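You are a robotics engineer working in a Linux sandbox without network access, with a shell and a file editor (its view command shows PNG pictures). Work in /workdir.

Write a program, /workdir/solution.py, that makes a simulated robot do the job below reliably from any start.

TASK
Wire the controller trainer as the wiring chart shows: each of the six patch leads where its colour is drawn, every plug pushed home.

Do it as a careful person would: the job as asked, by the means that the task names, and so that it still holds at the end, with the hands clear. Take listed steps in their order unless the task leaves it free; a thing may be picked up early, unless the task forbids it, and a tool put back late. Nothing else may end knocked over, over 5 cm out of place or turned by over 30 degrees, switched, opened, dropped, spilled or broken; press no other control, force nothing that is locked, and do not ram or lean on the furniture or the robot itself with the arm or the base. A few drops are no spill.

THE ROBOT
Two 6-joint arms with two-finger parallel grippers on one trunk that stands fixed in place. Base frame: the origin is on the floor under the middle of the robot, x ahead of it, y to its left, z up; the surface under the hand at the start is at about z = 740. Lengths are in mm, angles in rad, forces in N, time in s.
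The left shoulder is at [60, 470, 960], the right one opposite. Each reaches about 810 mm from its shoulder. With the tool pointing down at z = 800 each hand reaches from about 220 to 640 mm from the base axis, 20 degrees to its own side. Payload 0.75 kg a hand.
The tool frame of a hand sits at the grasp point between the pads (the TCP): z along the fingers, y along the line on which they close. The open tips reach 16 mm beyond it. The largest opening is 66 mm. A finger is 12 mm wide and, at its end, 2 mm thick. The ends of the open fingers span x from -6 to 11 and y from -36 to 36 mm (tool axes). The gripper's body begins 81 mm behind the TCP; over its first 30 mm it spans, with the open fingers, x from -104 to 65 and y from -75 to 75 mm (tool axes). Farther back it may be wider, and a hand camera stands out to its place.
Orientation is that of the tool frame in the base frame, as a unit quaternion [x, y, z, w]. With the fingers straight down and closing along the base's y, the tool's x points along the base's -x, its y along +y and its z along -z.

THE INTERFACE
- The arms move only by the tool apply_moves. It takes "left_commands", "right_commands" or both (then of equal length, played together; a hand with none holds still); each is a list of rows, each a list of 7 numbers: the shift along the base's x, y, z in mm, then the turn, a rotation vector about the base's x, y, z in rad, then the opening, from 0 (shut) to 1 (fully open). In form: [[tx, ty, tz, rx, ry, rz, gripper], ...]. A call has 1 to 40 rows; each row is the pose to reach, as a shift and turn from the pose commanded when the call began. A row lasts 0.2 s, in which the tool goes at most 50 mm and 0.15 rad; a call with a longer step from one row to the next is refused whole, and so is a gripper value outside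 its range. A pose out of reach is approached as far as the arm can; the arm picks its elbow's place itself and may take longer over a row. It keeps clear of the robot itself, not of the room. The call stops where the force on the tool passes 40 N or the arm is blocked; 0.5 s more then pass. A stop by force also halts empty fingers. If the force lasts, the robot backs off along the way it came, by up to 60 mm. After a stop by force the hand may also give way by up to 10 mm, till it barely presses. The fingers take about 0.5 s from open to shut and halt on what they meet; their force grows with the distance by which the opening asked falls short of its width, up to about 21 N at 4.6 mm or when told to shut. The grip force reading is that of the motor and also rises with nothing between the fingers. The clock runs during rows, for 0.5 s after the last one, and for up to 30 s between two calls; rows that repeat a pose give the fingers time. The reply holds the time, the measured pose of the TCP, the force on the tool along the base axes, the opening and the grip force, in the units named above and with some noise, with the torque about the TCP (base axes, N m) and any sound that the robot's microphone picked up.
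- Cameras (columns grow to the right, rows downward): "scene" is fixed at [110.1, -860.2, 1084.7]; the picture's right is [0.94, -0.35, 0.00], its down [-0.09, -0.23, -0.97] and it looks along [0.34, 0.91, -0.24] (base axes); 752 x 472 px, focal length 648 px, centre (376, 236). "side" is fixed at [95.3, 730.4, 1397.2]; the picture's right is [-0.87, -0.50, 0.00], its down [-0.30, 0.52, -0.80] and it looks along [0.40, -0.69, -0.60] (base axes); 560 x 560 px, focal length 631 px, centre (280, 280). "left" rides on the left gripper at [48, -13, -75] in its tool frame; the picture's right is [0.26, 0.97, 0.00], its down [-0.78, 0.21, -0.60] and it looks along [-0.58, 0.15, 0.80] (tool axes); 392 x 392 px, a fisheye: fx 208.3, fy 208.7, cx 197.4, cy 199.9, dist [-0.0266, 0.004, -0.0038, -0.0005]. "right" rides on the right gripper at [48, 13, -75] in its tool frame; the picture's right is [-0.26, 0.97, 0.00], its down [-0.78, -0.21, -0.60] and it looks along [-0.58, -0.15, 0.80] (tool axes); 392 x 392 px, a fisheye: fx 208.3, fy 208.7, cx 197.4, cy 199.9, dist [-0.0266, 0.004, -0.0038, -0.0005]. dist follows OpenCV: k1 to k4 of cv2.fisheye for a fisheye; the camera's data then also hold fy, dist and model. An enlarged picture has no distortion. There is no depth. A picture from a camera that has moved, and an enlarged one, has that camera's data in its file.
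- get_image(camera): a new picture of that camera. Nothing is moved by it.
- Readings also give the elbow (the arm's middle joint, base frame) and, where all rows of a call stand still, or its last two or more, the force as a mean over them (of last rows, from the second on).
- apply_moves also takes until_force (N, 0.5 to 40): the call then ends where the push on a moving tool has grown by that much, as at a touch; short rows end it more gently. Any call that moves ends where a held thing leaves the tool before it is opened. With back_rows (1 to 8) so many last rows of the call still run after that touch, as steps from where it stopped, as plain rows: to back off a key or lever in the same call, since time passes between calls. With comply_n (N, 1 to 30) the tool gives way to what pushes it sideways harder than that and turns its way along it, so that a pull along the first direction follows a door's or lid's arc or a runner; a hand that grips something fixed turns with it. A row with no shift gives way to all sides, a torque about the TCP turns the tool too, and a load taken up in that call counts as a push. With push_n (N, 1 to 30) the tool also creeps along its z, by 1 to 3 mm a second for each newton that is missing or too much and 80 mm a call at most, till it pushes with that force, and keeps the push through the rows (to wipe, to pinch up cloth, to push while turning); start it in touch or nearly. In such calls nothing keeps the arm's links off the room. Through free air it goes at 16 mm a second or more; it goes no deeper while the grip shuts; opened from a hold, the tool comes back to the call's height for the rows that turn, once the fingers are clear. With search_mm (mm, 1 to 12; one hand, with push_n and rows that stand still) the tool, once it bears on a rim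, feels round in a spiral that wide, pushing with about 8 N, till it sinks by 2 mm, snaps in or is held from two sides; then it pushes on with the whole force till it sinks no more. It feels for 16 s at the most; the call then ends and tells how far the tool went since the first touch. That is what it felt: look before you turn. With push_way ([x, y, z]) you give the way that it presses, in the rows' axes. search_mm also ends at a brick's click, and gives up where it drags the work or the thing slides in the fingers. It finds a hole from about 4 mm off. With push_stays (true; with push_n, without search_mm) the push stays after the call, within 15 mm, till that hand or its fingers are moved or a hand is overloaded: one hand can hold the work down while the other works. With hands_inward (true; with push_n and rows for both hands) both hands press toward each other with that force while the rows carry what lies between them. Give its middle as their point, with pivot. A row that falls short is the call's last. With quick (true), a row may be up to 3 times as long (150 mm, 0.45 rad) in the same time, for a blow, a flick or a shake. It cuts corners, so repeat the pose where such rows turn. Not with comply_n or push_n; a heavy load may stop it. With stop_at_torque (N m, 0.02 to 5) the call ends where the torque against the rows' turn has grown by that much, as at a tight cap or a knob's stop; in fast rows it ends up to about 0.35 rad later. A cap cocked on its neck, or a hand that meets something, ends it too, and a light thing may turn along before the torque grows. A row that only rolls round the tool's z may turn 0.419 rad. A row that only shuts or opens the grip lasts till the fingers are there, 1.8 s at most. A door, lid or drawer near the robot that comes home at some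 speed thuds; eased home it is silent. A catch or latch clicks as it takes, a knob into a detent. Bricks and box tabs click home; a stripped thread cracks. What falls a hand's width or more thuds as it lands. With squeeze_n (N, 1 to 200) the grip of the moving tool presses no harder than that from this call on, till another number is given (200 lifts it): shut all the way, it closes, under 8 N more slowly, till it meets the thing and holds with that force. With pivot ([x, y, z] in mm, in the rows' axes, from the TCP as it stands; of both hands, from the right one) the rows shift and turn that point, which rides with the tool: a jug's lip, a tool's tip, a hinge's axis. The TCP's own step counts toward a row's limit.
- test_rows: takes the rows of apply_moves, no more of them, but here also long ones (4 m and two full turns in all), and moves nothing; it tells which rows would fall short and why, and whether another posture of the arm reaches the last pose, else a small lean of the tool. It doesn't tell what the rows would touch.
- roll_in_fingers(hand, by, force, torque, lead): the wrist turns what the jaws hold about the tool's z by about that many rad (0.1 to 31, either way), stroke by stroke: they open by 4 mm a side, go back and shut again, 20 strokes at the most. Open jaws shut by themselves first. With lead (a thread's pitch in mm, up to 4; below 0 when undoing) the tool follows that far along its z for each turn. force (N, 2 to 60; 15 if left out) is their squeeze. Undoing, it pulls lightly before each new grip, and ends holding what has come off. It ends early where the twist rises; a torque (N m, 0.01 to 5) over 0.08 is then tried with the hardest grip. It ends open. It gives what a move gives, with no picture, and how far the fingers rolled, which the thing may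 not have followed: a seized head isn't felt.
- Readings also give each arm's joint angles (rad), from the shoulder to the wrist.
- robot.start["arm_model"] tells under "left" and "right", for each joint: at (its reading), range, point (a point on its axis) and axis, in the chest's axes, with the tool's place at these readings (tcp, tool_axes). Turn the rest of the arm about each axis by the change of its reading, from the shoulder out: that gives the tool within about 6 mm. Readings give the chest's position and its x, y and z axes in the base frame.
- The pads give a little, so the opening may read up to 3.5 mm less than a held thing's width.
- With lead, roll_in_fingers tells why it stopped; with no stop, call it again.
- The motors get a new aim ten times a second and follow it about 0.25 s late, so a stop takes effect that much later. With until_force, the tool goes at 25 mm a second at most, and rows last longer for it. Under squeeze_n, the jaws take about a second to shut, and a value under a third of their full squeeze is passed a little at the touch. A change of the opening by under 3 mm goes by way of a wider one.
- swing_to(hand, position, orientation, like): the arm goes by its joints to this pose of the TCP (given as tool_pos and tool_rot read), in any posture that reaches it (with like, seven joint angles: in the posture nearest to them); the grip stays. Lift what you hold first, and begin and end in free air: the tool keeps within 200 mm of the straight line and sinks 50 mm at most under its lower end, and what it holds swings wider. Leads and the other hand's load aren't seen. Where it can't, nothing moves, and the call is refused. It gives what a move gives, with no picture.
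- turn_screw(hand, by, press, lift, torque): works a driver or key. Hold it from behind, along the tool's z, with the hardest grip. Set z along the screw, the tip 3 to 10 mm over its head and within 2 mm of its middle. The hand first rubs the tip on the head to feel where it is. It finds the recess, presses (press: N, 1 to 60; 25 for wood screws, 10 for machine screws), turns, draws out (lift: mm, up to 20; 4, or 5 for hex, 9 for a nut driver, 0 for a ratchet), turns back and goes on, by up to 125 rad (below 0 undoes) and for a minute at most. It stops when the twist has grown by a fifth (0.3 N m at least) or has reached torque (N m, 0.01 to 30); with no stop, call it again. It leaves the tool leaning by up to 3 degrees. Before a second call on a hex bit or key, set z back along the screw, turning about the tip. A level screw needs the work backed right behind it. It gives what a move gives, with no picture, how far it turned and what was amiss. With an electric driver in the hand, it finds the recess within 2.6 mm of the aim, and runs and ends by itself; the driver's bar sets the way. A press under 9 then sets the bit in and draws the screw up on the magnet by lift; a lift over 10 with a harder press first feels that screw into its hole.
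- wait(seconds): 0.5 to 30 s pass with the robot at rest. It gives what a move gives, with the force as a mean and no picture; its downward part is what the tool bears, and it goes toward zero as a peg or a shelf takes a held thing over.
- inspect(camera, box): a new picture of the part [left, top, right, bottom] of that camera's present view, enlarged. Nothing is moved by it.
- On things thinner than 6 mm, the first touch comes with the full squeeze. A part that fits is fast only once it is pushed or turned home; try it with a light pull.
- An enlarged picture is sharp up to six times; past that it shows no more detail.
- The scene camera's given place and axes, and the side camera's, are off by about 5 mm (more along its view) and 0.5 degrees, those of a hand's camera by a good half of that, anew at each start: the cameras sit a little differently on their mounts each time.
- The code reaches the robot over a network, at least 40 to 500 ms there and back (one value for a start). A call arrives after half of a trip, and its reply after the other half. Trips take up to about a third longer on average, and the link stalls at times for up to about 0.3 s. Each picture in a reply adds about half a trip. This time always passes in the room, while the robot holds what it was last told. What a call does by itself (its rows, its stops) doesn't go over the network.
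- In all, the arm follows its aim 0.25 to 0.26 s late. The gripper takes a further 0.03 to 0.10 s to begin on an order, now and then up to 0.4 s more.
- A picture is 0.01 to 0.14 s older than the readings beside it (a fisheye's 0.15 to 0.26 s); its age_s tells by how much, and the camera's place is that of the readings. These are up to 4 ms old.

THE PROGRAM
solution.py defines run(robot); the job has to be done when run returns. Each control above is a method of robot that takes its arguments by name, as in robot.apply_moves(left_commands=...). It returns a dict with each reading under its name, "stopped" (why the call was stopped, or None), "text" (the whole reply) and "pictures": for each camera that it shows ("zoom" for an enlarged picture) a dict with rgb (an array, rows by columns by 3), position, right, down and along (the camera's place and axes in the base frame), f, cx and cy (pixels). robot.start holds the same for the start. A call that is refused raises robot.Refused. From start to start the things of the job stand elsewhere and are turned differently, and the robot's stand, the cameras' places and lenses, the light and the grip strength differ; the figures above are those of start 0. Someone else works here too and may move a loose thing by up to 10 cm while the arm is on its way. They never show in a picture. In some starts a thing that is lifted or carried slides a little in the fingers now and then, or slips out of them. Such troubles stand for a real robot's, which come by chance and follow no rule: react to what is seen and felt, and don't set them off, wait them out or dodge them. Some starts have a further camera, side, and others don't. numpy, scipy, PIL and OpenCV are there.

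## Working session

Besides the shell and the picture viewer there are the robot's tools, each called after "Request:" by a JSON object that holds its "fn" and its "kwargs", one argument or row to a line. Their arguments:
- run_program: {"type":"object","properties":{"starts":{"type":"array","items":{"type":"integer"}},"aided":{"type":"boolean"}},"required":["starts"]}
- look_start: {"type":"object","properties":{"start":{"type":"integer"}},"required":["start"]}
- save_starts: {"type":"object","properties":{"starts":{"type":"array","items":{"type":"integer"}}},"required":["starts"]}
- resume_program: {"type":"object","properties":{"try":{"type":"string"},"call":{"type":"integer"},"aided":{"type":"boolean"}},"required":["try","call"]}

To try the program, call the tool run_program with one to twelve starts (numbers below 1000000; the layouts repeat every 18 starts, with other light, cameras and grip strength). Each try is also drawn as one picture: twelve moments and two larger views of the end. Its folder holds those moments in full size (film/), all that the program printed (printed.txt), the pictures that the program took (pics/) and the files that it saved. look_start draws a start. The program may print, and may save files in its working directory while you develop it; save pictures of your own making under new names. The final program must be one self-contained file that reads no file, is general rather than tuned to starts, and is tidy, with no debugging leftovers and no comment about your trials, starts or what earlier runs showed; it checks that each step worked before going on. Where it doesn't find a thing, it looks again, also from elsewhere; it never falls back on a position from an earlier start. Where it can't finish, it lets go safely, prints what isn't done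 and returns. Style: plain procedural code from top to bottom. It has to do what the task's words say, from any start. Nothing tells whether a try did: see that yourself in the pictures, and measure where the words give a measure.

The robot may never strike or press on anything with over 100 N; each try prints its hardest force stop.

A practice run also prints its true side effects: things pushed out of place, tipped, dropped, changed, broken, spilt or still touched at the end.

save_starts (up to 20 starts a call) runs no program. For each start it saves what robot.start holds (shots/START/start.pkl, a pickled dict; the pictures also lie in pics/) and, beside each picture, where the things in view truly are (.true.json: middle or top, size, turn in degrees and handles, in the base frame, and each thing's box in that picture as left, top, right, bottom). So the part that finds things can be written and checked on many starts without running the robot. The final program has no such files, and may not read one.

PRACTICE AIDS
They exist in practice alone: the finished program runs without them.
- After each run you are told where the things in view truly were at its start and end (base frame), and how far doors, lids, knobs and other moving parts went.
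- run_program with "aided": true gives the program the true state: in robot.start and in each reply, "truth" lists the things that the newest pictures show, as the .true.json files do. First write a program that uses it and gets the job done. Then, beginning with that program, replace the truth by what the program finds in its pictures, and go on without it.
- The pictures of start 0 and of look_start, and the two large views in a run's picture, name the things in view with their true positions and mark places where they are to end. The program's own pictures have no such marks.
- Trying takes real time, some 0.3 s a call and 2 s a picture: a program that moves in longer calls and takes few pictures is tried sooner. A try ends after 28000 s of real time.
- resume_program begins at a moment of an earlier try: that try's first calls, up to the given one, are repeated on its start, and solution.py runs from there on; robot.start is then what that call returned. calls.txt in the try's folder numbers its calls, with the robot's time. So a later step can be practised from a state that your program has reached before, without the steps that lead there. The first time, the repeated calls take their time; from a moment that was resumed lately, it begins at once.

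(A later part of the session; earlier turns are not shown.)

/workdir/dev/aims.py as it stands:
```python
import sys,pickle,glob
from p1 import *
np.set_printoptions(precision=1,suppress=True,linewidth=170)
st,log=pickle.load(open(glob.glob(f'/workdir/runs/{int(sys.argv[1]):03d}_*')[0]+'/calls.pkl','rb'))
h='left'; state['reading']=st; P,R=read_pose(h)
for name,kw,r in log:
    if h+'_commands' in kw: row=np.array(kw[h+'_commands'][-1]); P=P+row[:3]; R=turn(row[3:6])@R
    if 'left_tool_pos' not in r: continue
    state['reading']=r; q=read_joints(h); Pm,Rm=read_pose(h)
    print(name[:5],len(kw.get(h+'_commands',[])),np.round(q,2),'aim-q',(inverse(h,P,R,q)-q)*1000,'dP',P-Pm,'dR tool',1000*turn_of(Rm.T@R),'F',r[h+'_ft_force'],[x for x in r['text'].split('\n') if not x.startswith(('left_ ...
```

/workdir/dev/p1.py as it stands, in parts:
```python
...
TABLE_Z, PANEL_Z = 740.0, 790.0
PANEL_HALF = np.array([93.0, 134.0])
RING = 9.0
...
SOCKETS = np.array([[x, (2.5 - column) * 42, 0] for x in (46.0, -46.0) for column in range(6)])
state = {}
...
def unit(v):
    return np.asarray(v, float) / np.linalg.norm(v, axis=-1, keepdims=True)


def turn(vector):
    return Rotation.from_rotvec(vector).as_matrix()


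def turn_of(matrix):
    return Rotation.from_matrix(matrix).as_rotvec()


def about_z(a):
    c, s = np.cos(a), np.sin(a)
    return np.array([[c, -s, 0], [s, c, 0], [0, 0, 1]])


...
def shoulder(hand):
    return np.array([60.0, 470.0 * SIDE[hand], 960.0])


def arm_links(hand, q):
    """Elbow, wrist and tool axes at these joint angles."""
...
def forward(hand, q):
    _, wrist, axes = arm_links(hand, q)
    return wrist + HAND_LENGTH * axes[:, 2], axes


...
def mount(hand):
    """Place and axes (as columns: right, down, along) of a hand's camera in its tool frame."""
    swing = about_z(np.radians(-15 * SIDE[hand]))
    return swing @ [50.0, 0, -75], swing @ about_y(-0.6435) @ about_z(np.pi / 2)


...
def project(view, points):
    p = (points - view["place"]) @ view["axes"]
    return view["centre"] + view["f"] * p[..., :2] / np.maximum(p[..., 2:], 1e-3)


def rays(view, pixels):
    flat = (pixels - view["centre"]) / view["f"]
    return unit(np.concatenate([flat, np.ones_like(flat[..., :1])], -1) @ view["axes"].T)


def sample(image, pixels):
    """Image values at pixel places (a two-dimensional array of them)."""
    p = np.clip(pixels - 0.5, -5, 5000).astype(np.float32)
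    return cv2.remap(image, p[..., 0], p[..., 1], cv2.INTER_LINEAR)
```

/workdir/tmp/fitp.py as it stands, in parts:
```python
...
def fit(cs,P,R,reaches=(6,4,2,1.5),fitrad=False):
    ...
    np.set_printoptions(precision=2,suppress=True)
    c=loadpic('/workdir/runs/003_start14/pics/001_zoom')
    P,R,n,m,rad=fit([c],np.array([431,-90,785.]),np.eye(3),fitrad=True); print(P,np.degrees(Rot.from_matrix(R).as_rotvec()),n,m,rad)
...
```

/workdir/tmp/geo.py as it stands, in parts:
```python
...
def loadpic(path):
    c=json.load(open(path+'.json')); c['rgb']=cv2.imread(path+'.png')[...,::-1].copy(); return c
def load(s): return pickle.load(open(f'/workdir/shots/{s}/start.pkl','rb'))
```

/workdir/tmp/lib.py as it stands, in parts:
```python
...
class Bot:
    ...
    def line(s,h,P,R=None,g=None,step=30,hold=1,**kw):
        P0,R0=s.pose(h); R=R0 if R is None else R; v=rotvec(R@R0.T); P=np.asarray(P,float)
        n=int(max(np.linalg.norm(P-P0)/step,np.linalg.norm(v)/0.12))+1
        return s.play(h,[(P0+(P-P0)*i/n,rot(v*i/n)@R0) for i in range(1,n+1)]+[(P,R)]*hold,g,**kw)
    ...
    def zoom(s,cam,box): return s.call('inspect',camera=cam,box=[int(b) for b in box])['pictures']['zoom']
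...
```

```bash
cd /workdir/dev; python aims.py 11
```

```text
apply 15 [ 0.2 -0.3  2.   0.   1.4  0.2] aim-q [  4.2  -1.8  22.1 -16.6 -21.4   4.4] dP [-0.8  2.3 -6.1] dR tool [-16.  -4.   2.] F [0.0, 0.5, -0.2] ["left joints allow a turn about the tool's z of: [3.142, -2.793]"]
apply 0 [ 0.2 -0.3  2.   0.   1.4  0.2] aim-q [  5.7  -1.5  22.2 -18.6 -21.4   4.1] dP [-0.8  2.3 -6.2] dR tool [-18.  -4.   4.] F [0.3, -0.7, -0.8] ["right joints allow a turn about the tool's z of: [2.793, -3.142]"]
apply 33 [ 1.   0.5  1.5 -0.2  0.4 -2.8] aim-q [ -9.1 -10.9  28.2  39.5 -70.5 -37.7] dP [ 1.  -2.2  3.9] dR tool [-26.5  46.   -4.2] F [-2.2, 2.1, -0.5] ["left joints allow a turn about the tool's z of: [0.175, -5.934]"]
wait 0 [ 1.   0.5  1.5 -0.2  0.4 -2.8] aim-q [ -9.3 -11.2  29.4  39.3 -71.4 -37.6] dP [ 1.  -2.   3.7] dR tool [-26.5  46.   -4.2] F [-0.7, 2.6, -1.1] []
apply 5 [ 1.   0.5  1.5 -0.3  0.4 -2.8] aim-q [ -9.1 -21.8  30.5  29.6 -69.6 -30.1] dP [ 1.3 -1.1 10. ] dR tool [-23.2  54.6  -3.5] F [0.7, 0.8, -1.2] ["left joints allow a turn about the tool's z of: [0.175, -5.76]"]
apply 5 [ 1.   0.5  1.5 -0.3  0.4 -2.8] aim-q [ -8.8 -24.   32.9  37.2 -74.9 -34.8] dP [ 0.3 -1.7 10.8] dR tool [-28.4  58.   -5.7] F [0.9, -0.9, -0.4] ["left joints allow a turn about the tool's z of: [0.175, -5.76]"]
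apply 25 [ 0.8  0.3  1.6  0.6  0.6 -0.8] aim-q [ 11.6 -20.   19.  -28.9 -41.4  24.5] dP [ 0.1 -0.2  5.6] dR tool [-34.1 -17.4   8.9] F [2.2, -1.5, -0.7] ["left joints allow a turn about the tool's z of: [2.094, -3.84]"]
wait 0 [ 0.8  0.3  1.6  0.6  0.6 -0.8] aim-q [ 11.5 -19.3  18.  -29.1 -41.   24.6] dP [ 0.3 -0.3  5.6] dR tool [-34.1 -17.4   8.9] F [1.5, -1.2, 0.7] []
apply 5 [ 0.8  0.3  1.7  0.7  0.5 -1. ] aim-q [  9.9 -16.5  13.2 -20.1 -39.5  19.4] dP [ 1.2 -0.3  5.6] dR tool [-32.9 -15.6   6.5] F [-0.9, -0.7, 0.1] ["left joints allow a turn about the tool's z of: [1.92, -4.014]"]
apply 5 [ 0.8  0.3  1.7  0.7  0.5 -1. ] aim-q [  9.3 -14.8  10.7 -18.7 -41.6  14.9] dP [ 2.3 -0.7  5.9] dR tool [-35.  -18.    9.6] F [-0.2, -0.4, -1.1] ["left joints allow a turn about the tool's z of: [1.92, -4.014]"]
apply 24 [ 1.2  0.6  1.1 -0.6  1.  -2.2] aim-q [ -3.7 -38.1  70.7 -25.5 -80.8  38.7] dP [0.5 0.6 3.6] dR tool [-34.6  40.2 -12.1] F [-0.5, -0.2, 0.3] ["left joints allow a turn about the tool's z of: [0.698, -5.236]"]
wait 0 [ 1.2  0.6  1.1 -0.6  1.  -2.2] aim-q [ -3.7 -38.1  70.4 -25.4 -80.5  38.5] dP [0.5 0.6 3.7] dR tool [-34.6  40.2 -12.1] F [0.1, -1.1, 0.7] []
apply 5 [ 1.2  0.6  1.2 -0.7  0.9 -2.1] aim-q [ -3.4 -46.7  64.  -32.  -71.   43.4] dP [-0.2  1.8 10.7] dR tool [-38.6  44.2 -17.3] F [0.5, -3.5, 0.7] ["left joints allow a turn about the tool's z of: [0.873, -5.061]"]
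apply 5 [ 1.2  0.5  1.2 -0.7  0.9 -2.1] aim-q [ -4.  -47.7  62.3 -30.  -71.3  42.3] dP [ 0.   1.7 11.8] dR tool [-40.2  45.3 -19.3] F [0.6, -1.8, -1.4] ["left joints allow a turn about the tool's z of: [0.873, -5.061]"]
apply 25 [ 0.9  0.3  1.7  0.4  0.4 -0.6] aim-q [  8.2 -11.1   4.4 -53.4 -24.6  55.4] dP [ 1.7 -0.7  5.9] dR tool [-25.  -17.5   1.3] F [-0.8, 0.9, -0.9] ["left joints allow a turn about the tool's z of: [2.443, -3.665]"]
wait 0 [ 0.9  0.3  1.7  0.4  0.4 -0.6] aim-q [  9.3 -11.    5.4 -60.5 -25.7  63. ] dP [ 1.5 -0.5  5.4] dR tool [-27.  -15.9   1. ] F [-0.6, 0.8, -0.4] []
apply 5 [ 0.8  0.3  1.8  0.7  0.3 -0.8] aim-q [  8.5  -2.2   3.2 -58.5 -27.5  57.8] dP [ 1.7 -0.2  1. ] dR tool [-25.3  -5.7   4. ] F [2.4, -0.9, 0.3] ["left joints allow a turn about the tool's z of: [2.269, -3.84]"]
apply 5 [ 0.8  0.4  1.8  0.7  0.3 -0.8] aim-q [  9.6  -1.4   2.4 -58.6 -32.7  59.9] dP [ 2.3 -0.9  1.4] dR tool [-28.6  -9.1   2.7] F [1.3, -0.5, 0.5] ["left joints allow a turn about the tool's z of: [2.269, -3.84]"]
apply 25 [ 1.2  0.8  0.8 -0.6  1.2 -2.2] aim-q [ -1.4 -53.9 103.7 -21.9 -95.9  44.4] dP [0.1 0.2 3. ] dR tool [-38.2  37.8 -12.4] F [0.1, -0.3, -0.3] ["left joints allow a turn about the tool's z of: [0.873, -5.236]"]
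wait 0 [ 1.2  0.8  0.8 -0.6  1.2 -2.2] aim-q [ -1.3 -54.1 103.7 -21.9 -95.6  44.4] dP [0.  0.2 3.1] dR tool [-38.2  37.8 -12.4] F [1.0, -0.1, 0.7] []
apply 5 [ 1.2  0.7  0.9 -0.6  1.1 -2.1] aim-q [ -1.  -69.8  90.8 -24.6 -84.6  44.3] dP [-0.9  1.3 16.8] dR tool [-49.6  47.7 -22.8] F [0.9, -0.8, -1.7] ["left joints allow a turn about the tool's z of: [0.873, -5.061]"]
apply 5 [ 1.2  0.7  0.8 -0.6  1.1 -2.1] aim-q [ -1.5 -72.4 110.8 -25.1 -97.3  48.6] dP [-1.4  2.4 11.7] dR tool [-49.5  43.9 -18.6] F [2.2, -4.6, 1.6] ["left joints allow a turn about the tool's z of: [0.873, -5.061]"]
apply 29 [ 0.7  0.6  0.8 -0.   1.8  0.7] aim-q [  1.2 -16.9  13.1  -8.   -1.7   2.3] dP [-1.5  2.6  4.6] dR tool [-2.3 -9.3 -2.8] F [0.4, -0.5, -1.2] ["left joints allow a turn about the tool's z of: [3.665, -2.269]"]
wait 0 [ 0.7  0.6  0.8 -0.   1.8  0.7] aim-q [  1.3 -16.7  13.4  -8.   -2.2   2.4] dP [-1.5  2.5  4.4] dR tool [-2.3 -9.3 -2.8] F [1.3, -0.9, 0.2] []
apply 5 [0.7 0.5 1.  0.  1.6 0.7] aim-q [  1.7 -21.6  17.4  -8.6 -10.2  -0.1] dP [-1.2  2.1  5.4] dR tool [  2.7 -16.5   1.1] F [0.8, -1.1, -1.9] ["left joints allow a turn about the tool's z of: [3.665, -2.269]"]
apply 5 [ 0.7  0.5  1.  -0.   1.6  0.7] aim-q [  1.5 -21.   10.7  -7.5  -1.3  -0.1] dP [-1.7  2.4  7.2] dR tool [  1.7 -13.7   1.1] F [2.0, -2.0, -0.2] ["left joints allow a turn about the tool's z of: [3.665, -2.269]"]
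```

```bash
cd /workdir/tmp; cat > t7.py <<'E'
from fitp import *
c=loadpic('/workdir/runs/003_start14/pics/001_zoom')
P,R,n,m,rad=fit([c],np.array([431,-90,785.]),np.eye(3),fitrad=True); print(P,n,m,rad)
k=4; X,Y=np.meshgrid(np.arange(120,-120,-1/k),np.arange(160,-160,-1/k),indexing='ij')
uv=project(c,P+X[...,None]*R[:,0]+Y[...,None]*R[:,1]).astype(np.float32)
im=cv2.remap(c['rgb'],uv[...,0]-.5,uv[...,1]-.5,cv2.INTER_LINEAR)[...,::-1].copy()
for x in range(-100,101,20): cv2.line(im,(0,(120-x)*k),(30,(120-x)*k),(0,0,255),1); cv2.putText(im,str(x),(32,(120-x)*k),0,.4,(0,0,255),1)
for y in range(-140,141,20): cv2.line(im,((160-y)*k,0),((160-y)*k,30),(0,0,255),1); cv2.putText(im,str(y),((160-y)*k,42),0,.4,(0,0,255),1)
cv2.imwrite('a.png',im)
E
python t7.py
```

```text
[432.14316217 -89.84020342 788.49224199] 383 0.050271360157153194 8.982635654506897
```

View /workdir/tmp/a.png

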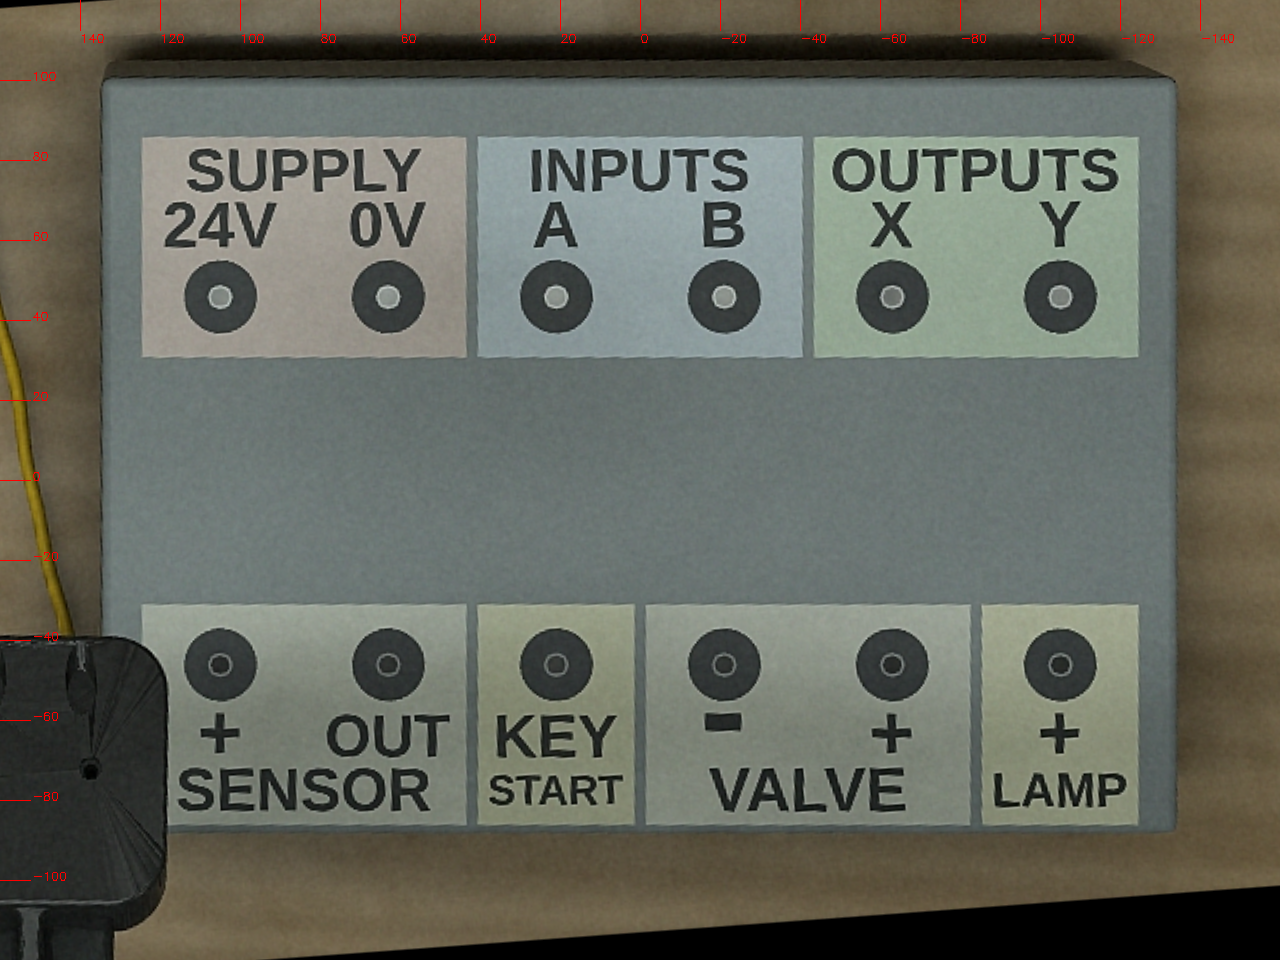

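```bash
cd /workdir/tmp; python - <<'E'
import glob,cv2,numpy as np,os
fs=sorted(glob.glob('/workdir/runs/010_start1/pics/*zoom.png'))[:15]
ims=[cv2.resize(cv2.imread(f),(310,310)) for f in fs]
cv2.imwrite('b.png',np.vstack([np.hstack(ims[i:i+5]) for i in range(0,15,5)]))
E
```

```text
(no output)
```

View /workdir/tmp/b.png

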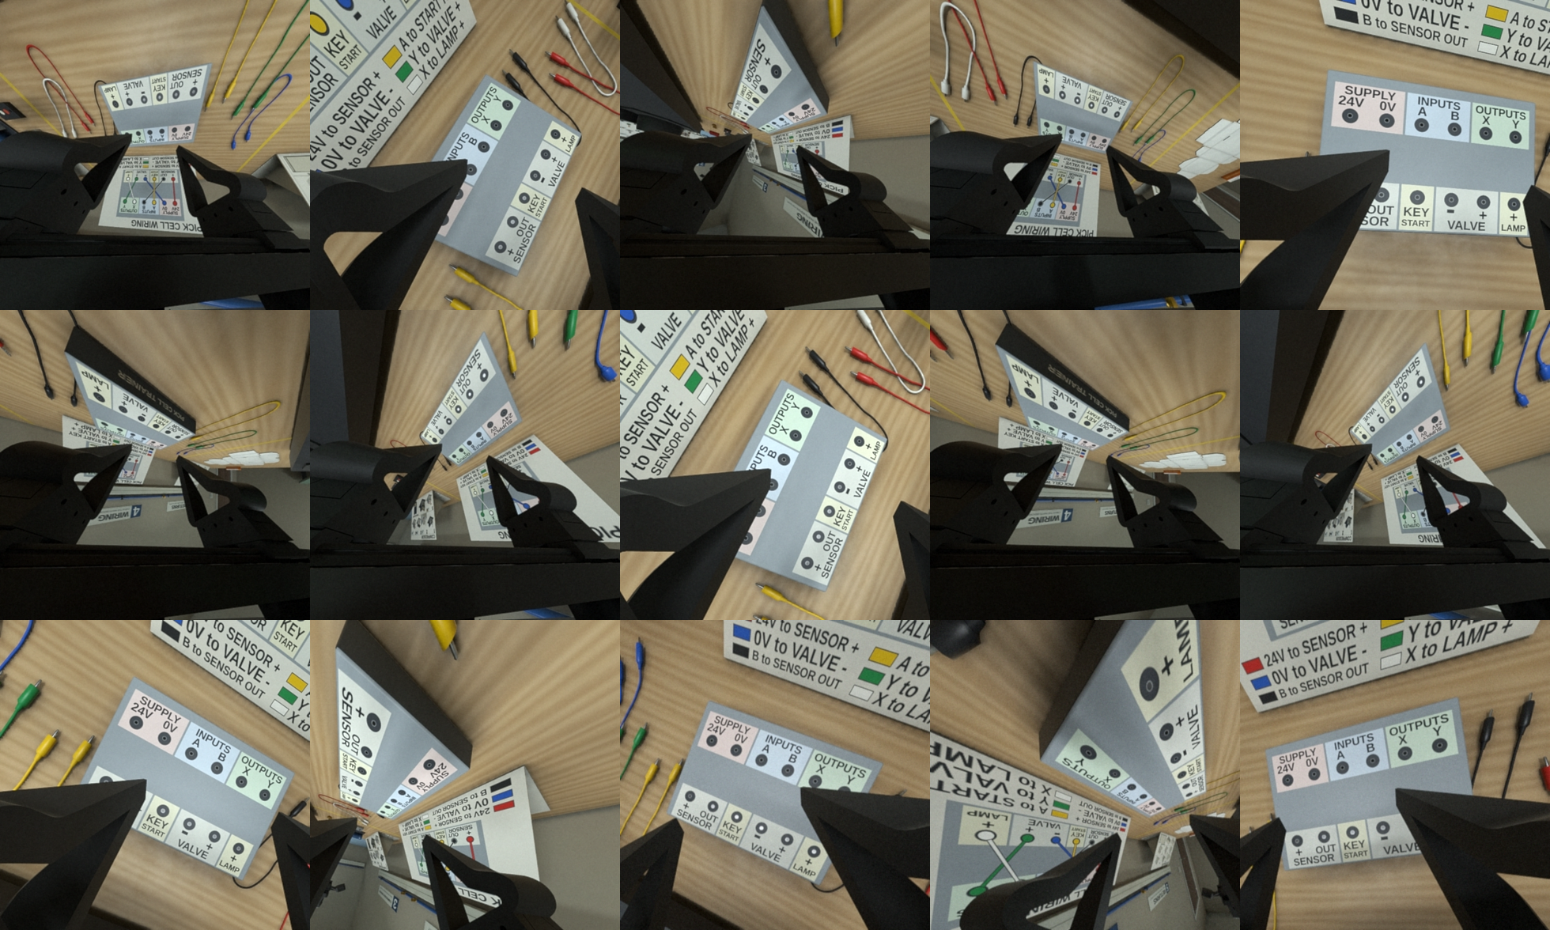

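```bash
cd /workdir/dev; python - <<'E'
s=open('p1.py').read()
s=s.replace("PANEL_HALF = np.array([93.0, 134.0])","PANEL_LOW, PANEL_HIGH = np.array([-88.0, -134.0, -50.0]), np.array([101.0, 134.0, 0.0])")
open('p1.py','w').write(s)
E
cat > p2.py <<'E'
from p1 import *
#CUT


def in_sight(view):
    """A mask of the picture: 1 where the hand's own fingers do not hide the room."""
    offset, camera = mount(view["hand"])
    own = dict(view, place=offset, axes=camera)
    mask = np.ones(view["rgb"].shape[:2], np.uint8)
    sections = ((-3, 9, 3, 16), (-19, 23, 17, -35), (-28, 31, 22, -58), (-25, 25, 22, -75))
    parts = [[(x, side * (view["gap"] / 2 + y), z) for x0, x1, thick, z in sections for x in (x0, x1) for y in (0, thick)]
             for side in (1, -1)]
    parts.append([(x, y, z) for x in (-25, 22) for y in (-60, 60) for z in (-72, -78)])
    for corners in parts:
        hull = cv2.convexHull(np.clip(project(own, np.array(corners, float)), -9000, 9000).astype(np.int32))
        cv2.fillConvexPoly(mask, hull, 0)
    return (cv2.distanceTransform(mask, cv2.DIST_L2, 3) > 0.025 * view["f"]).astype(np.float32)


def flatten(view, middle, axes, half, step):
    """A plane as seen square on, with a mask of what is in sight. Rows run along its x, columns along its y."""
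    x, y = (step * np.arange(-int(h / step), int(h / step) + 1) for h in half)
    pixels = project(view, middle + x[:, None, None] * axes[:, 0] + y[None, :, None] * axes[:, 1])
    shrink = step * view["f"] / np.linalg.norm(middle - view["place"])
    image = cv2.GaussianBlur(view["rgb"].astype(np.float32), (0, 0), max(0.3, 0.35 * shrink))
    return sample(image, pixels), (sample(in_sight(view), pixels) > 0.99).astype(np.float32)


def edges_along(values):
    """For each row of samples: where it changes most, as a fraction of the row, and by how much."""
    rows = np.arange(len(values))
    k = np.clip(values.argmax(1), 1, values.shape[1] - 2)
    before, peak, after = values[rows, k - 1], values[rows, k], values[rows, k + 1]
    shift = np.clip(0.5 * (before - after) / np.minimum(before - 2 * peak + after, -1e-9), -1, 1)
    return (k + shift + 1) / (values.shape[1] + 1), peak


# ---------------------------------------------------------------- the trainer

def contrast(image, mask):
    """Local light and dark of a flattened picture, whatever the exposure."""
    grey = np.log(image.mean(-1) + 8)
    around = cv2.GaussianBlur(grey * mask, (0, 0), 5) / (cv2.GaussianBlur(mask, (0, 0), 5) + 1e-6)
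    return cv2.GaussianBlur(np.tanh(3 * (grey - around)) * mask, (0, 0), 0.8)


def drawn_panel():
    """The trainer's top as it is known before it has been seen: light fields with dark rings."""
    x, y = np.meshgrid(np.arange(-100, 101, 2.0), np.arange(-134, 135, 2.0), indexing="ij")
    image = np.where((np.abs(x) > 31) & (np.abs(x) < 86) & (np.abs(y) < 125), 200, 130)
    image[(np.abs(x) > 58) & (np.abs(x) < 83) & (np.abs(y) < 120)] = 140
    for socket in SOCKETS:
        image[np.hypot(x - socket[0], y - socket[1]) < RING] = 55
    return contrast(image[..., None].astype(np.float32), np.ones(x.shape, np.float32))


def match_panel(view, middle, axes, reach, swing):
    """Slides and turns the panel's pattern over the picture, near a pose; gives the best pose."""
    pattern = state["pattern"]
    half = np.array(pattern.shape) - 1.0 + reach
    best = (-np.inf, middle, axes)
    for angle in np.arange(-swing, swing + 0.01, 0.04):
        turned = axes @ about_z(angle)
        scores = cv2.matchTemplate(contrast(*flatten(view, middle, turned, half, 2)), pattern, cv2.TM_CCORR)
        if scores.max() > best[0]:
            shift = 2 * (np.array(np.unravel_index(scores.argmax(), scores.shape)) - np.array(scores.shape) // 2)
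            best = (scores.max(), middle + turned[:, :2] @ shift, turned)
    return best[1:]


def likeness(view, middle, axes):
    """How well the picture agrees with the panel's pattern at this pose, from -1 to 1."""
    image, mask = flatten(view, middle, axes, np.array(state["pattern"].shape) - 1.0, 2)
    seen, pattern = contrast(image, mask), state["pattern"] * mask
    return (seen * pattern).sum() / np.sqrt((seen ** 2).sum() * (pattern ** 2).sum() + 1e-6)


def fit_rings(views, middle, axes, reaches=(6, 4, 2, 1.5), stiff=0.02):
    """Refines the panel's pose on the rims of its rings; also gives the share of each rim that fits."""
    angles = np.arange(32) * np.pi / 16
    outward = np.tile(np.c_[np.cos(angles), np.sin(angles), 0 * angles], (12, 1))
    centres = np.repeat(SOCKETS, 32, 0)
    greys = [np.log(cv2.GaussianBlur(v["rgb"].astype(np.float32).mean(-1), (0, 0), 0.8) + 5) for v in views]
    masks = [in_sight(v) for v in views]
    pivot = SOCKETS[np.argmin(np.linalg.norm(middle + SOCKETS @ axes.T - views[0]["place"], axis=1))]

    def pose(x):
        moved = turn(x[3:] / 100) @ axes
        return middle + axes @ pivot - moved @ pivot + x[:3], moved

    def misfit(x, rims):
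        m, a = pose(x)
        errors = []
        for view, index, directions in rims:
            eye, d = (view["place"] - m) @ a, directions @ a
            errors.append(np.linalg.norm(eye - d * eye[2] / d[:, 2:] - centres[index], axis=1) - RING)
        return np.concatenate(errors + [0.2 * stiff * x[:3], stiff * x[3:]])

    x = np.zeros(6)
    for reach in reaches:
        m, a = pose(x)
        across = centres[:, None] + (RING + np.linspace(-reach, reach, 41))[:, None] * outward[:, None]
        rims = []
        for view, grey, mask in zip(views, greys, masks):
            pixels = project(view, m + across @ a.T)
            values = sample(grey, pixels)
            where, _ = edges_along(values[:, 2:] - values[:, :-2])
            index = np.flatnonzero((sample(mask, pixels).min(1) > 0.99) & (values[:, -1] - values.min(1) > 0.45))
            found = pixels[:, 0] + where[:, None] * (pixels[:, -1] - pixels[:, 0])
            rims.append((view, index, rays(view, found[index])))
        x = least_squares(misfit, x, args=(rims,), loss="cauchy", f_scale=reach / 8).x
    fitting = np.concatenate([index for _, index, _ in rims])[np.abs(misfit(x, rims)[:-6]) < 0.5]
    return (*pose(x), np.bincount(np.unique(fitting) // 32, minlength=12) / 32)
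E
cat > cal.py <<'E'
from p2 import *
import pickle,time
np.set_printoptions(precision=2,suppress=True,linewidth=170)
tr=pickle.load(open('/workdir/tmp/trainers.pkl','rb')); out={}
for s in (0,1,3,14):
    log=pickle.load(open(f'/workdir/runs/010_start{s}/log.pkl','rb')); state['pattern']=drawn_panel(); out[s]=[]
    for v in log:
        v['gap']=66; C=tr[s][0].copy(); C[2]=790; t=time.time()
        best=None
        for tx,ty in ([(0,0)] if v['kind']<2 else [(a,b) for a in (-.05,0,.05) for b in (-.05,0,.05)]):
            T=turn([tx,ty,0]); m,a=match_panel(v,v['place']+T@(C-v['place']),T,70,0.24); m2,a2,sh=fit_rings([v],m,a); l=likeness(v,m2,a2)
            if best is None or l>best[0]: best=(l,m2,a2,sh)
        l,m2,a2,sh=best
        print(s,v['hand'],v['kind'],f'{l:.2f}',m2,np.degrees(turn_of(a2)),f'{sh.sum():.1f} {time.time()-t:.1f}s', np.round(v['raw']['position']-v['place'],1))
        out[s].append((v['hand'],v['q'],(m2-v['place'])@v['axes'],v['axes'].T@a2,l,sh.sum()))
pickle.dump(out,open('cal.pkl','wb'))
E
python cal.py
```

```text
0 left 1 0.78 [480.84  12.48 798.17] [1.39 0.64 5.21] 3.6 0.2s [ 0.1 -0.  -1. ]
0 left 2 0.52 [477.83  11.27 786.99] [-1.4   0.28  2.33] 1.5 1.3s [ 0.4 -0.2 -0.8]
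0 left 1 0.80 [469.89  19.71 780.9 ] [ 2.64 -0.95  3.78] 3.7 0.1s [-0.  -0.2 -0.7]
0 left 2 0.30 [484.08  13.51 793.49] [0.79 6.51 5.6 ] 0.4 1.3s [ 0.1 -0.1 -0.8]
0 left 1 0.78 [480.84  14.11 795.89] [1.07 0.61 4.7 ] 4.8 0.1s [ 0.3 -0.6 -0.9]
0 left 2 0.65 [459.83   5.91 783.01] [ 0.8  -0.2   2.11] 0.8 1.2s [ 0.2 -0.4 -0.9]
0 left 1 0.79 [481.98  16.02 794.42] [1.51 0.02 5.39] 4.3 0.1s [-0.2 -0.2 -1.1]
0 left 2 0.58 [483.62  11.63 803.17] [-0.11 -2.86  4.58] 0.0 1.1s [ 0.2 -0.  -1. ]
0 right 1 0.77 [471.26  17.2  779.38] [-0.6  -1.61  8.75] 2.7 0.1s [ 0.4 -0.1  0.3]
0 right 2 0.78 [463.52  24.34 784.55] [-0.65 -2.06  8.96] 2.1 1.3s [ 0.4 -0.2 -0. ]
0 right 1 0.79 [477.53   8.58 791.91] [-1.9   0.33  7.14] 2.8 0.1s [ 0.4 -0.4 -0.2]
0 right 2 0.48 [485.03  20.88 792.74] [-1.61 -0.02  7.29] 1.8 1.3s [ 0.8 -0.6  0.1]
0 right 1 0.81 [479.45   6.34 792.28] [-2.24 -0.47  6.1 ] 4.8 0.1s [ 0.7 -0.8  0. ]
0 right 2 0.28 [476.88  11.77 793.26] [-1.77 10.46  6.28] 0.4 1.1s [ 0.6 -0.7  0.7]
0 right 1 0.80 [481.52  11.65 789.14] [-2.61 -0.66  7.11] 5.0 0.1s [ 0.2 -0.1 -0. ]
0 right 2 0.33 [486.47  14.5  791.6 ] [-2.36  3.99  7.27] 1.0 1.3s [ 0.4 -0.7 -0. ]
1 left 0 0.65 [420.6   24.08 784.49] [1.11 0.08 0.  ] 1.0 0.1s [-0.   0.1 -1.3]
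1 left 1 0.81 [403.15  21.16 779.63] [ 1.92 -1.99 -1.65] 4.1 0.3s [-0.4 -0.4 -1. ]
1 left 2 0.59 [398.58   6.77 785.76] [ 0.95 -3.72 -1.62] 1.2 1.2s [ 0.2 -0.7 -0.6]
1 left 0 0.64 [420.6   22.44 792.61] [ 6.34 -5.09  0.85] 0.7 0.1s [-0.2 -0.1 -2. ]
1 left 1 0.80 [418.57  10.46 802.34] [ 0.04 -1.21 -0.44] 5.3 0.1s [ 0.2 -0.3 -0.6]
1 left 2 0.33 [416.12   8.22 807.52] [-0.7   2.18 -0.64] 1.0 1.3s [ 0.3  0.4 -1. ]
1 left 0 0.71 [420.71  23.95 786.98] [1.43 1.13 1.53] 1.1 0.1s [ 0.1 -0.7 -0.8]
1 left 1 0.80 [405.92  25.33 778.79] [ 1.88 -2.13 -1.16] 4.0 0.2s [-0.1 -0.4 -0.8]
1 left 2 0.39 [416.71   7.11 800.42] [-0.28  9.5  -1.2 ] 0.9 1.2s [ 0.2  0.1 -0.7]
1 left 0 0.66 [421.43  25.71 787.01] [-0.01 -1.4   2.41] 0.8 0.1s [ 0.2 -0.3 -0.7]
1 left 1 0.80 [421.54  17.86 799.33] [ 0.43 -2.57  1.04] 4.4 0.1s [ 0.2 -0.4 -0.8]
1 left 2 0.77 [396.67  16.26 780.7 ] [ 1.67 -1.27 -2.13] 2.1 1.3s [-0.1 -0.5 -0.6]
1 right 1 0.75 [412.94  12.64 791.58] [-2.52 -0.54  1.5 ] 3.8 0.2s [ 0.1 -0.3  0. ]
1 right 2 0.77 [402.77  15.14 785.33] [-1.37 -1.31  2.13] 3.0 1.3s [ 0.3 -0.4  0. ]
1 right 1 0.81 [412.6   16.95 797.93] [-1.81  0.19  1.37] 4.0 0.1s [ 0.3 -0.4 -0. ]
1 right 2 0.72 [402.03  19.53 784.81] [ 0.3  -2.38  3.01] 1.7 1.2s [ 0.6 -0.3  0.1]
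1 right 1 0.80 [412.94  15.9  797.36] [-1.48  0.24  1.26] 4.8 0.1s [ 0.3 -0.6 -0.1]
1 right 2 0.60 [413.83  20.82 801.93] [-0.06 -2.86  2.29] 0.0 1.1s [ 0.5 -0.9  0.2]
1 right 1 0.72 [409.13  11.71 787.25] [-0.48 -1.09  1.97] 1.5 0.2s [ 0.1 -0.6  0.1]
1 right 2 0.50 [417.63  23.28 804.43] [-0.06 -2.86  2.29] 0.0 1.1s [ 0.4 -0.7  0.1]
3 left 1 0.80 [457.32  39.01 779.76] [ 1.39  2.76 -1.66] 3.1 0.1s [-0.1 -0.1 -1. ]
3 left 2 0.65 [469.09  24.94 794.55] [-1.76 -1.27 -2.18] 1.1 1.1s [-0.1 -0.  -0.8]
3 left 1 0.80 [459.56  39.79 785.15] [ 0.66  4.35 -2.13] 3.3 0.1s [-0.  -0.3 -1. ]
3 left 2 0.38 [465.48  51.62 791.83] [-2.86 -0.11 -4.58] 0.0 1.0s [ 0.2 -0.  -1. ]
3 left 1 0.68 [460.19  -1.74 784.85] [ 0.42  4.16 -1.6 ] 3.2 0.1s [ 0.1 -0.4 -0.9]
3 left 2 0.49 [462.05  50.08 790.  ] [-0.   -0.   -2.29] 0.0 1.0s [ 0.2  0.1 -1.1]
3 left 1 0.79 [457.14  39.22 781.78] [ 0.6   3.1  -2.08] 3.9 0.1s [-0.2 -0.1 -1. ]
3 left 2 0.55 [459.97  48.16 790.  ] [-0.   -0.   -2.29] 0.0 1.1s [ 0.   0.1 -0.9]
3 right 1 0.80 [447.31  45.52 784.9 ] [ 2.32  3.31 -1.25] 7.8 0.1s [-0.4  0.  -0.1]
3 right 2 0.32 [452.38  34.52 775.94] [ 1.45  9.53 -3.43] 1.5 1.0s [-0.2 -0.7 -0.1]
3 right 1 0.63 [465.79  84.2  804.28] [ 2.33  0.76 -3.74] 5.8 0.1s [-0.4 -0.3  0.1]
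3 right 2 0.47 [452.8   33.7  780.53] [ 4.52  3.96 -0.9 ] 1.6 1.1s [-0.4 -0.2 -0.1]
3 right 1 0.64 [460.35  88.38 801.62] [ 2.95  1.2  -3.02] 6.5 0.1s [-0.5  0.2  0.2]
3 right 2 0.33 [450.58  30.7  774.93] [ 2.53  6.87 -1.14] 1.3 1.0s [-0.1 -0.5  0.2]
3 right 1 0.76 [445.8   42.41 785.62] [ 2.25  3.22 -2.01] 6.8 0.1s [-0.5 -0.4 -0.6]
3 right 2 0.33 [450.54  38.55 769.38] [ 0.63  5.43 -3.28] 0.9 1.0s [-0.2 -0.7  0. ]
14 left 1 0.76 [438.29 -95.14 793.8 ] [ 0.7  -4.01 -0.48] 2.6 0.2s [-0.1  0.3 -1.4]
14 left 2 0.74 [442.14 -88.94 787.83] [ 1.09 -2.07  0.55] 2.2 1.3s [-0.  -0.  -1.3]
14 left 1 0.77 [440.76 -98.36 794.04] [ 0.19 -1.85 -0.59] 4.4 0.1s [-0.3 -0.  -0.9]
14 left 2 0.64 [440.43 -91.21 791.39] [ 0.63 -0.66 -0.18] 0.9 1.1s [-0.2  0.  -1.1]
14 left 1 0.80 [442.88 -96.38 795.66] [ 0.17 -0.46 -0.24] 6.2 0.1s [-0.2 -0.1 -1.5]
14 left 2 0.37 [ 436.03 -101.07  784.37] [ 0.23 11.38 -0.75] 1.4 1.2s [-0.1  0.3 -1.2]
14 left 1 0.77 [441.84 -91.45 792.12] [ 0.01 -2.75  0.34] 3.9 0.1s [-0.2  0.2 -1.5]
14 left 2 0.73 [442.92 -90.69 788.78] [ 0.68 -3.47 -0.03] 1.5 1.3s [ 0.1 -0.2 -1.2]
14 right 0 0.50 [439.8  -77.69 784.23] [0.55 6.94 0.59] 0.4 0.1s [-1.  -0.6  0. ]
14 right 1 0.77 [434.53 -84.15 792.07] [ 2.21 -0.22  0.42] 4.8 0.1s [-1.  -0.1 -0.1]
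14 right 2 0.54 [433.13 -84.33 786.71] [-0.81  2.1  -0.81] 1.5 1.1s [-0.5 -0.5  0.3]
14 right 0 0.72 [442.1  -79.42 793.74] [ 1.48 -0.65 -0.57] 1.3 0.2s [-1.  -0.7 -0. ]
14 right 1 0.80 [430.37 -90.55 789.4 ] [1.44 4.12 0.79] 3.8 0.1s [-0.7 -0.1  0.1]
14 right 2 0.35 [428.35 -86.26 774.22] [ 1.47 16.13  1.14] 0.8 1.2s [-0.5 -0.3  0. ]
14 right 0 0.20 [444.4  -58.3  735.34] [31.11  4.42  3.65] 0.5 0.2s [-1.  -0.7 -0. ]
14 right 1 0.80 [431.49 -85.72 789.65] [1.23 3.01 1.05] 4.2 0.1s [-0.7 -0.2 -0. ]
14 right 2 0.38 [428.72 -87.7  774.76] [ 1.73 14.9   1.12] 0.9 1.2s [-0.4 -0.3  0.4]
14 right 0 0.10 [441.8  -64.43 764.53] [ 0.46 -0.23  0.01] 0.2 0.1s [-0.9 -0.9 -0.1]
14 right 1 0.79 [446.67 -89.05 797.24] [ 0.57 -0.57 -0.91] 3.8 0.2s [-1.1 -0.   0. ]
14 right 2 0.35 [426.35 -84.43 774.63] [ 1.19 17.53  0.76] 0.5 1.2s [-0.5 -0.4  0.1]
```

```bash
cd /workdir/dev; python - <<'E'
s=open('p2.py').read()
a=s.index('def match_panel'); b=s.index('def likeness')
s=s[:a]+'''def match_panel(view, middle, axes, reach, swing):
    """Slides and turns the panel's pattern over the picture, near a pose; gives the best pose."""
    pattern = state["pattern"]
    half = np.array(pattern.shape) - 1.0 + reach
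    best = (-np.inf, middle, axes)
    for angle in np.arange(-swing, swing + 0.01, 0.04):
        turned = axes @ about_z(angle)
        image, mask = flatten(view, middle, turned, half, 2)
        covered = cv2.matchTemplate(mask, pattern ** 2, cv2.TM_CCORR) + 0.1 * (pattern ** 2).sum()
        scores = cv2.matchTemplate(contrast(image, mask), pattern, cv2.TM_CCORR) / covered ** 0.75
        if scores.max() > best[0]:
            shift = 2 * (np.array(np.unravel_index(scores.argmax(), scores.shape)) - np.array(scores.shape) // 2)
            best = (scores.max(), middle + turned[:, :2] @ shift, turned)
    return best[1:]


'''+s[b:]
a=s.index('def fit_rings')
s=s[:a]+'''def fit_rings(views, middle, axes, reaches=(6, 4, 2.5, 2), stiff=0.02):
    """Refines the panel's pose on the rims of its rings; also gives the share of each rim that fits."""
    angles = np.arange(32) * np.pi / 16
    outward = np.tile(np.c_[np.cos(angles), np.sin(angles), 0 * angles], (12, 1))
    centres = np.repeat(SOCKETS, 32, 0)
    greys = [cv2.GaussianBlur(v["rgb"].astype(np.float32).mean(-1), (0, 0), 0.7) for v in views]
    masks = [in_sight(v) for v in views]
    pivot = SOCKETS[np.argmin(np.linalg.norm(middle + SOCKETS @ axes.T - views[0]["place"], axis=1))]

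    def pose(x):
        moved = turn(x[3:] / 100) @ axes
        return middle + axes @ pivot - moved @ pivot + x[:3], moved

    def misfit(x, rims):
        m, a = pose(x)
        errors = []
        for view, index, directions, weight in rims:
            eye, d = (view["place"] - m) @ a, directions @ a
            errors.append(weight * (np.linalg.norm(eye - d * eye[2] / d[:, 2:] - centres[index], axis=1) - RING))
        return np.concatenate(errors + [0.2 * stiff * x[:3], stiff * x[3:]])

    x = np.zeros(6)
    for reach in reaches:
        m, a = pose(x)
        radii = np.r_[RING + np.linspace(-reach, reach, 21), RING - 3, RING + 2.5]
        across = centres[:, None] + radii[:, None] * outward[:, None]
        rims = []
        for view, grey, mask in zip(views, greys, masks):
            pixels = project(view, m + across @ a.T)
            values = sample(grey, pixels) + 5
            where, _ = edges_along(values[:, 2:21] - values[:, :19])
            dark, light = np.minimum(values[:, 21], values[:, :11].min(1)), values[:, [20, 22]].max(1)
            index = np.flatnonzero((sample(mask, pixels).min(1) > 0.99) & (light > 1.5 * dark))
            span = (pixels[:, 20] - pixels[:, 0])[index]
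            weight = np.minimum(1, np.linalg.norm(span, axis=1) / (2 * reach) / 1.5)
            rims.append((view, index, rays(view, pixels[index, 0] + where[index, None] * span), weight))
        x = least_squares(misfit, x, args=(rims,), loss="cauchy", f_scale=reach / 8).x
    fitting = np.concatenate([rim[1] for rim in rims])[np.abs(misfit(x, rims)[:-6]) < 0.4]
    return (*pose(x), np.bincount(np.unique(fitting) // 32, minlength=12) / 32)
'''
open('p2.py','w').write(s)
E
python cal.py | cut -c1-80 | awk '{print}' | column -c 170; cat > cal2.py <<'E'
from p2 import *
import pickle
np.set_printoptions(precision=1,suppress=True,linewidth=170)
D=pickle.load(open('cal.pkl','rb'))
def grav(h,q):
    e,w,R=arm_links(h,q); s=shoulder(h); t=w+100*R[:,2]; out=np.zeros(6)
    d=unit((w-s)*[1,1,0]); 
    out[1]=((e-s)@d*1.2+(w-s)@d*0.7+(t-s)@d*1.0)/1000; out[2]=((w-e)@d*0.7+(t-e)@d*1.0)/600
    for i in (3,4):
        dq=np.zeros(6); dq[i]=1e-4; out[i]=-(arm_links(h,q+dq)[2][2,2]-R[2,2])/1e-4
    return out
for s,rows in D.items():
    rows=[r for r in rows if r[4]>0.7 and r[5]>3.5]
    for mode in (0,1,2):
        def res(x):
            out=[]
            for h,q,m,a,l,sh in rows:
                k=3+(h=='right')*15; p=x[k:k+15]; P,R=forward(h,q+(mode>0)*p[:6]/100+(mode>1)*np.r_[0,p[9:13],0]*grav(h,q)/100); o,c=mount(h)
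                M=P+R@(o+p[6:9])+R@c@m; A=R@c@a
                out.append(np.r_[(M-[x[0],x[1],790])/2,turn_of(A@about_z(x[2]).T)*100])
            pri=np.tile(np.r_[[.4]*6,[.5]*3,[.4]*6],2)
            return np.r_[np.concatenate(out),x[3:]*pri]
        r=least_squares(res,np.r_[450,0,0,np.zeros(30)]); e=r.fun[:-30].reshape(-1,6)
        print(s,mode,len(rows),'rms mm',2*e[:,:3].std(0),'deg',e[:,3:].std(0)*.573,r.x[:3],r.x[3:16],r.x[18:31])
E
python cal2.py
```

```text
0 0 10 rms mm [4.8 4.3 4.7] deg [1.7 0.5 1.9] [471.4  13.5   0.1] [-0.   0.  -0.  -0.  -0.   0.  -4.9  2.1 -1.   0.  -0.  -0.  -0. ] [ 0.   0.  -0.   0.   0.   0.  -2.5 -3.9 -5.3  0.   0.   0.   0. ]
0 1 10 rms mm [0.4 0.7 0.6] deg [0.2 0.3 0.1] [479.4  12.8   0.1] [-1.8  0.6 -1.2  4.1 -0.8 -1.3  0.5 -1.3  0.3 -0.   0.  -0.  -0. ] [-1.6 -1.   1.3  2.7 -2.2  2.9  1.1 -0.9 -1.9  0.   0.   0.   0. ]
0 2 10 rms mm [0.4 0.6 0.4] deg [0.2 0.2 0.1] [479.3  12.8   0.1] [-1.8  0.2 -0.2  4.2 -0.8 -1.2  0.  -0.8 -0.   0.4 -0.8 -0.5 -0.8] [-1.7 -0.5  1.   2.8 -2.2  2.8  1.  -1.  -1.7 -0.5  0.4  0.1 -0.1]
1 0 16 rms mm [8.2 4.6 6. ] deg [1.8 0.7 1.7] [410.3  19.1   0. ] [-0.   0.  -0.   0.   0.  -0.   0.4 -2.1 -1.6  0.   0.   0.  -0. ] [-0.   0.  -0.  -0.  -0.   0.  -2.8 -4.1  3.2  0.   0.   0.   0. ]
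1 1 16 rms mm [0.6 0.8 0.7] deg [0.4 0.3 0.2] [410.3  16.3   0. ] [-2.  -0.1  0.6  6.1 -1.  -2.7  1.8 -0.1 -1.1 -0.   0.   0.  -0. ] [-1.3  0.1  0.   3.5 -1.1  0.9  0.1  1.3  1.5  0.   0.   0.   0. ]
1 2 16 rms mm [0.7 0.6 0.7] deg [0.3 0.2 0.2] [409.3  15.5   0. ] [-1.7 -0.6  0.6  6.  -1.2 -2.6  1.6 -0.2 -1.6  0.5  0.2 -0.7  0.2] [-1.2 -0.5  0.3  3.3 -0.7  1.3 -0.6  1.   1.1  0.3  0.3 -0.1 -1.9]
3 0 8 rms mm [4.6 4.1 4.6] deg [1.5 1.2 0.5] [460.1  41.7  -0. ] [-0.   0.  -0.   0.   0.   0.   6.5 -2.4 -3.7 -0.  -0.   0.  -0. ] [ 0.   0.   0.  -0.  -0.   0.   4.3  3.4  4.5  0.   0.   0.   0. ]
3 1 8 rms mm [0.7 0.7 0.7] deg [0.2 0.3 0.1] [461.5  29.8  -0. ] [ 2.   0.8 -1.  -4.   0.1  3.5  0.9  0.2 -0.9 -0.   0.   0.  -0. ] [ 0.3  0.5 -0.1 -5.1  2.8  0.1  0.6 -0.5  1.2  0.   0.   0.   0. ]
3 2 8 rms mm [0.5 0.5 0.6] deg [0.1 0.3 0.2] [462.6  31.2  -0. ] [ 1.6  0.5 -0.3 -4.1  0.2  3.6  0.6  0.3 -1.1  0.3 -0.9  0.2 -0.7] [ 0.2  0.9 -0.5 -4.5  2.2 -0.3  0.  -0.2  0.6  0.1 -0.2 -1.5  0.8]
14 0 15 rms mm [2.5 5.  2.8] deg [0.9 1.4 0.5] [439.7 -86.5   0. ] [ 0.  -0.  -0.  -0.   0.  -0.  -2.4 -3.8 -1.1 -0.  -0.   0.  -0. ] [-0.   0.  -0.  -0.  -0.  -0.   2.8 -4.   4.4  0.   0.   0.   0. ]
14 1 15 rms mm [0.5 0.6 0.6] deg [0.3 0.3 0.1] [436.4 -90.7   0. ] [-0.5 -0.1 -0.1  2.3  1.9  1.4  0.5 -0.9  0.7 -0.   0.  -0.   0. ] [ 1.2  0.6 -0.6 -2.7  2.9 -0.3  0.9 -2.1  2.4  0.   0.   0.   0. ]
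14 2 15 rms mm [0.6 0.5 0.5] deg [0.3 0.3 0.1] [436.2 -90.5   0. ] [-0.5 -0.1  0.2  2.3  2.2  1.4  0.3 -0.8  0.5  0.  -0.2 -0.2 -0.8] [ 1.3  0.8 -0.5 -2.7  2.9 -0.1  0.6 -2.1  2.2 -0.1  0.  -0.4 -0.9]bash: column: command not found
```

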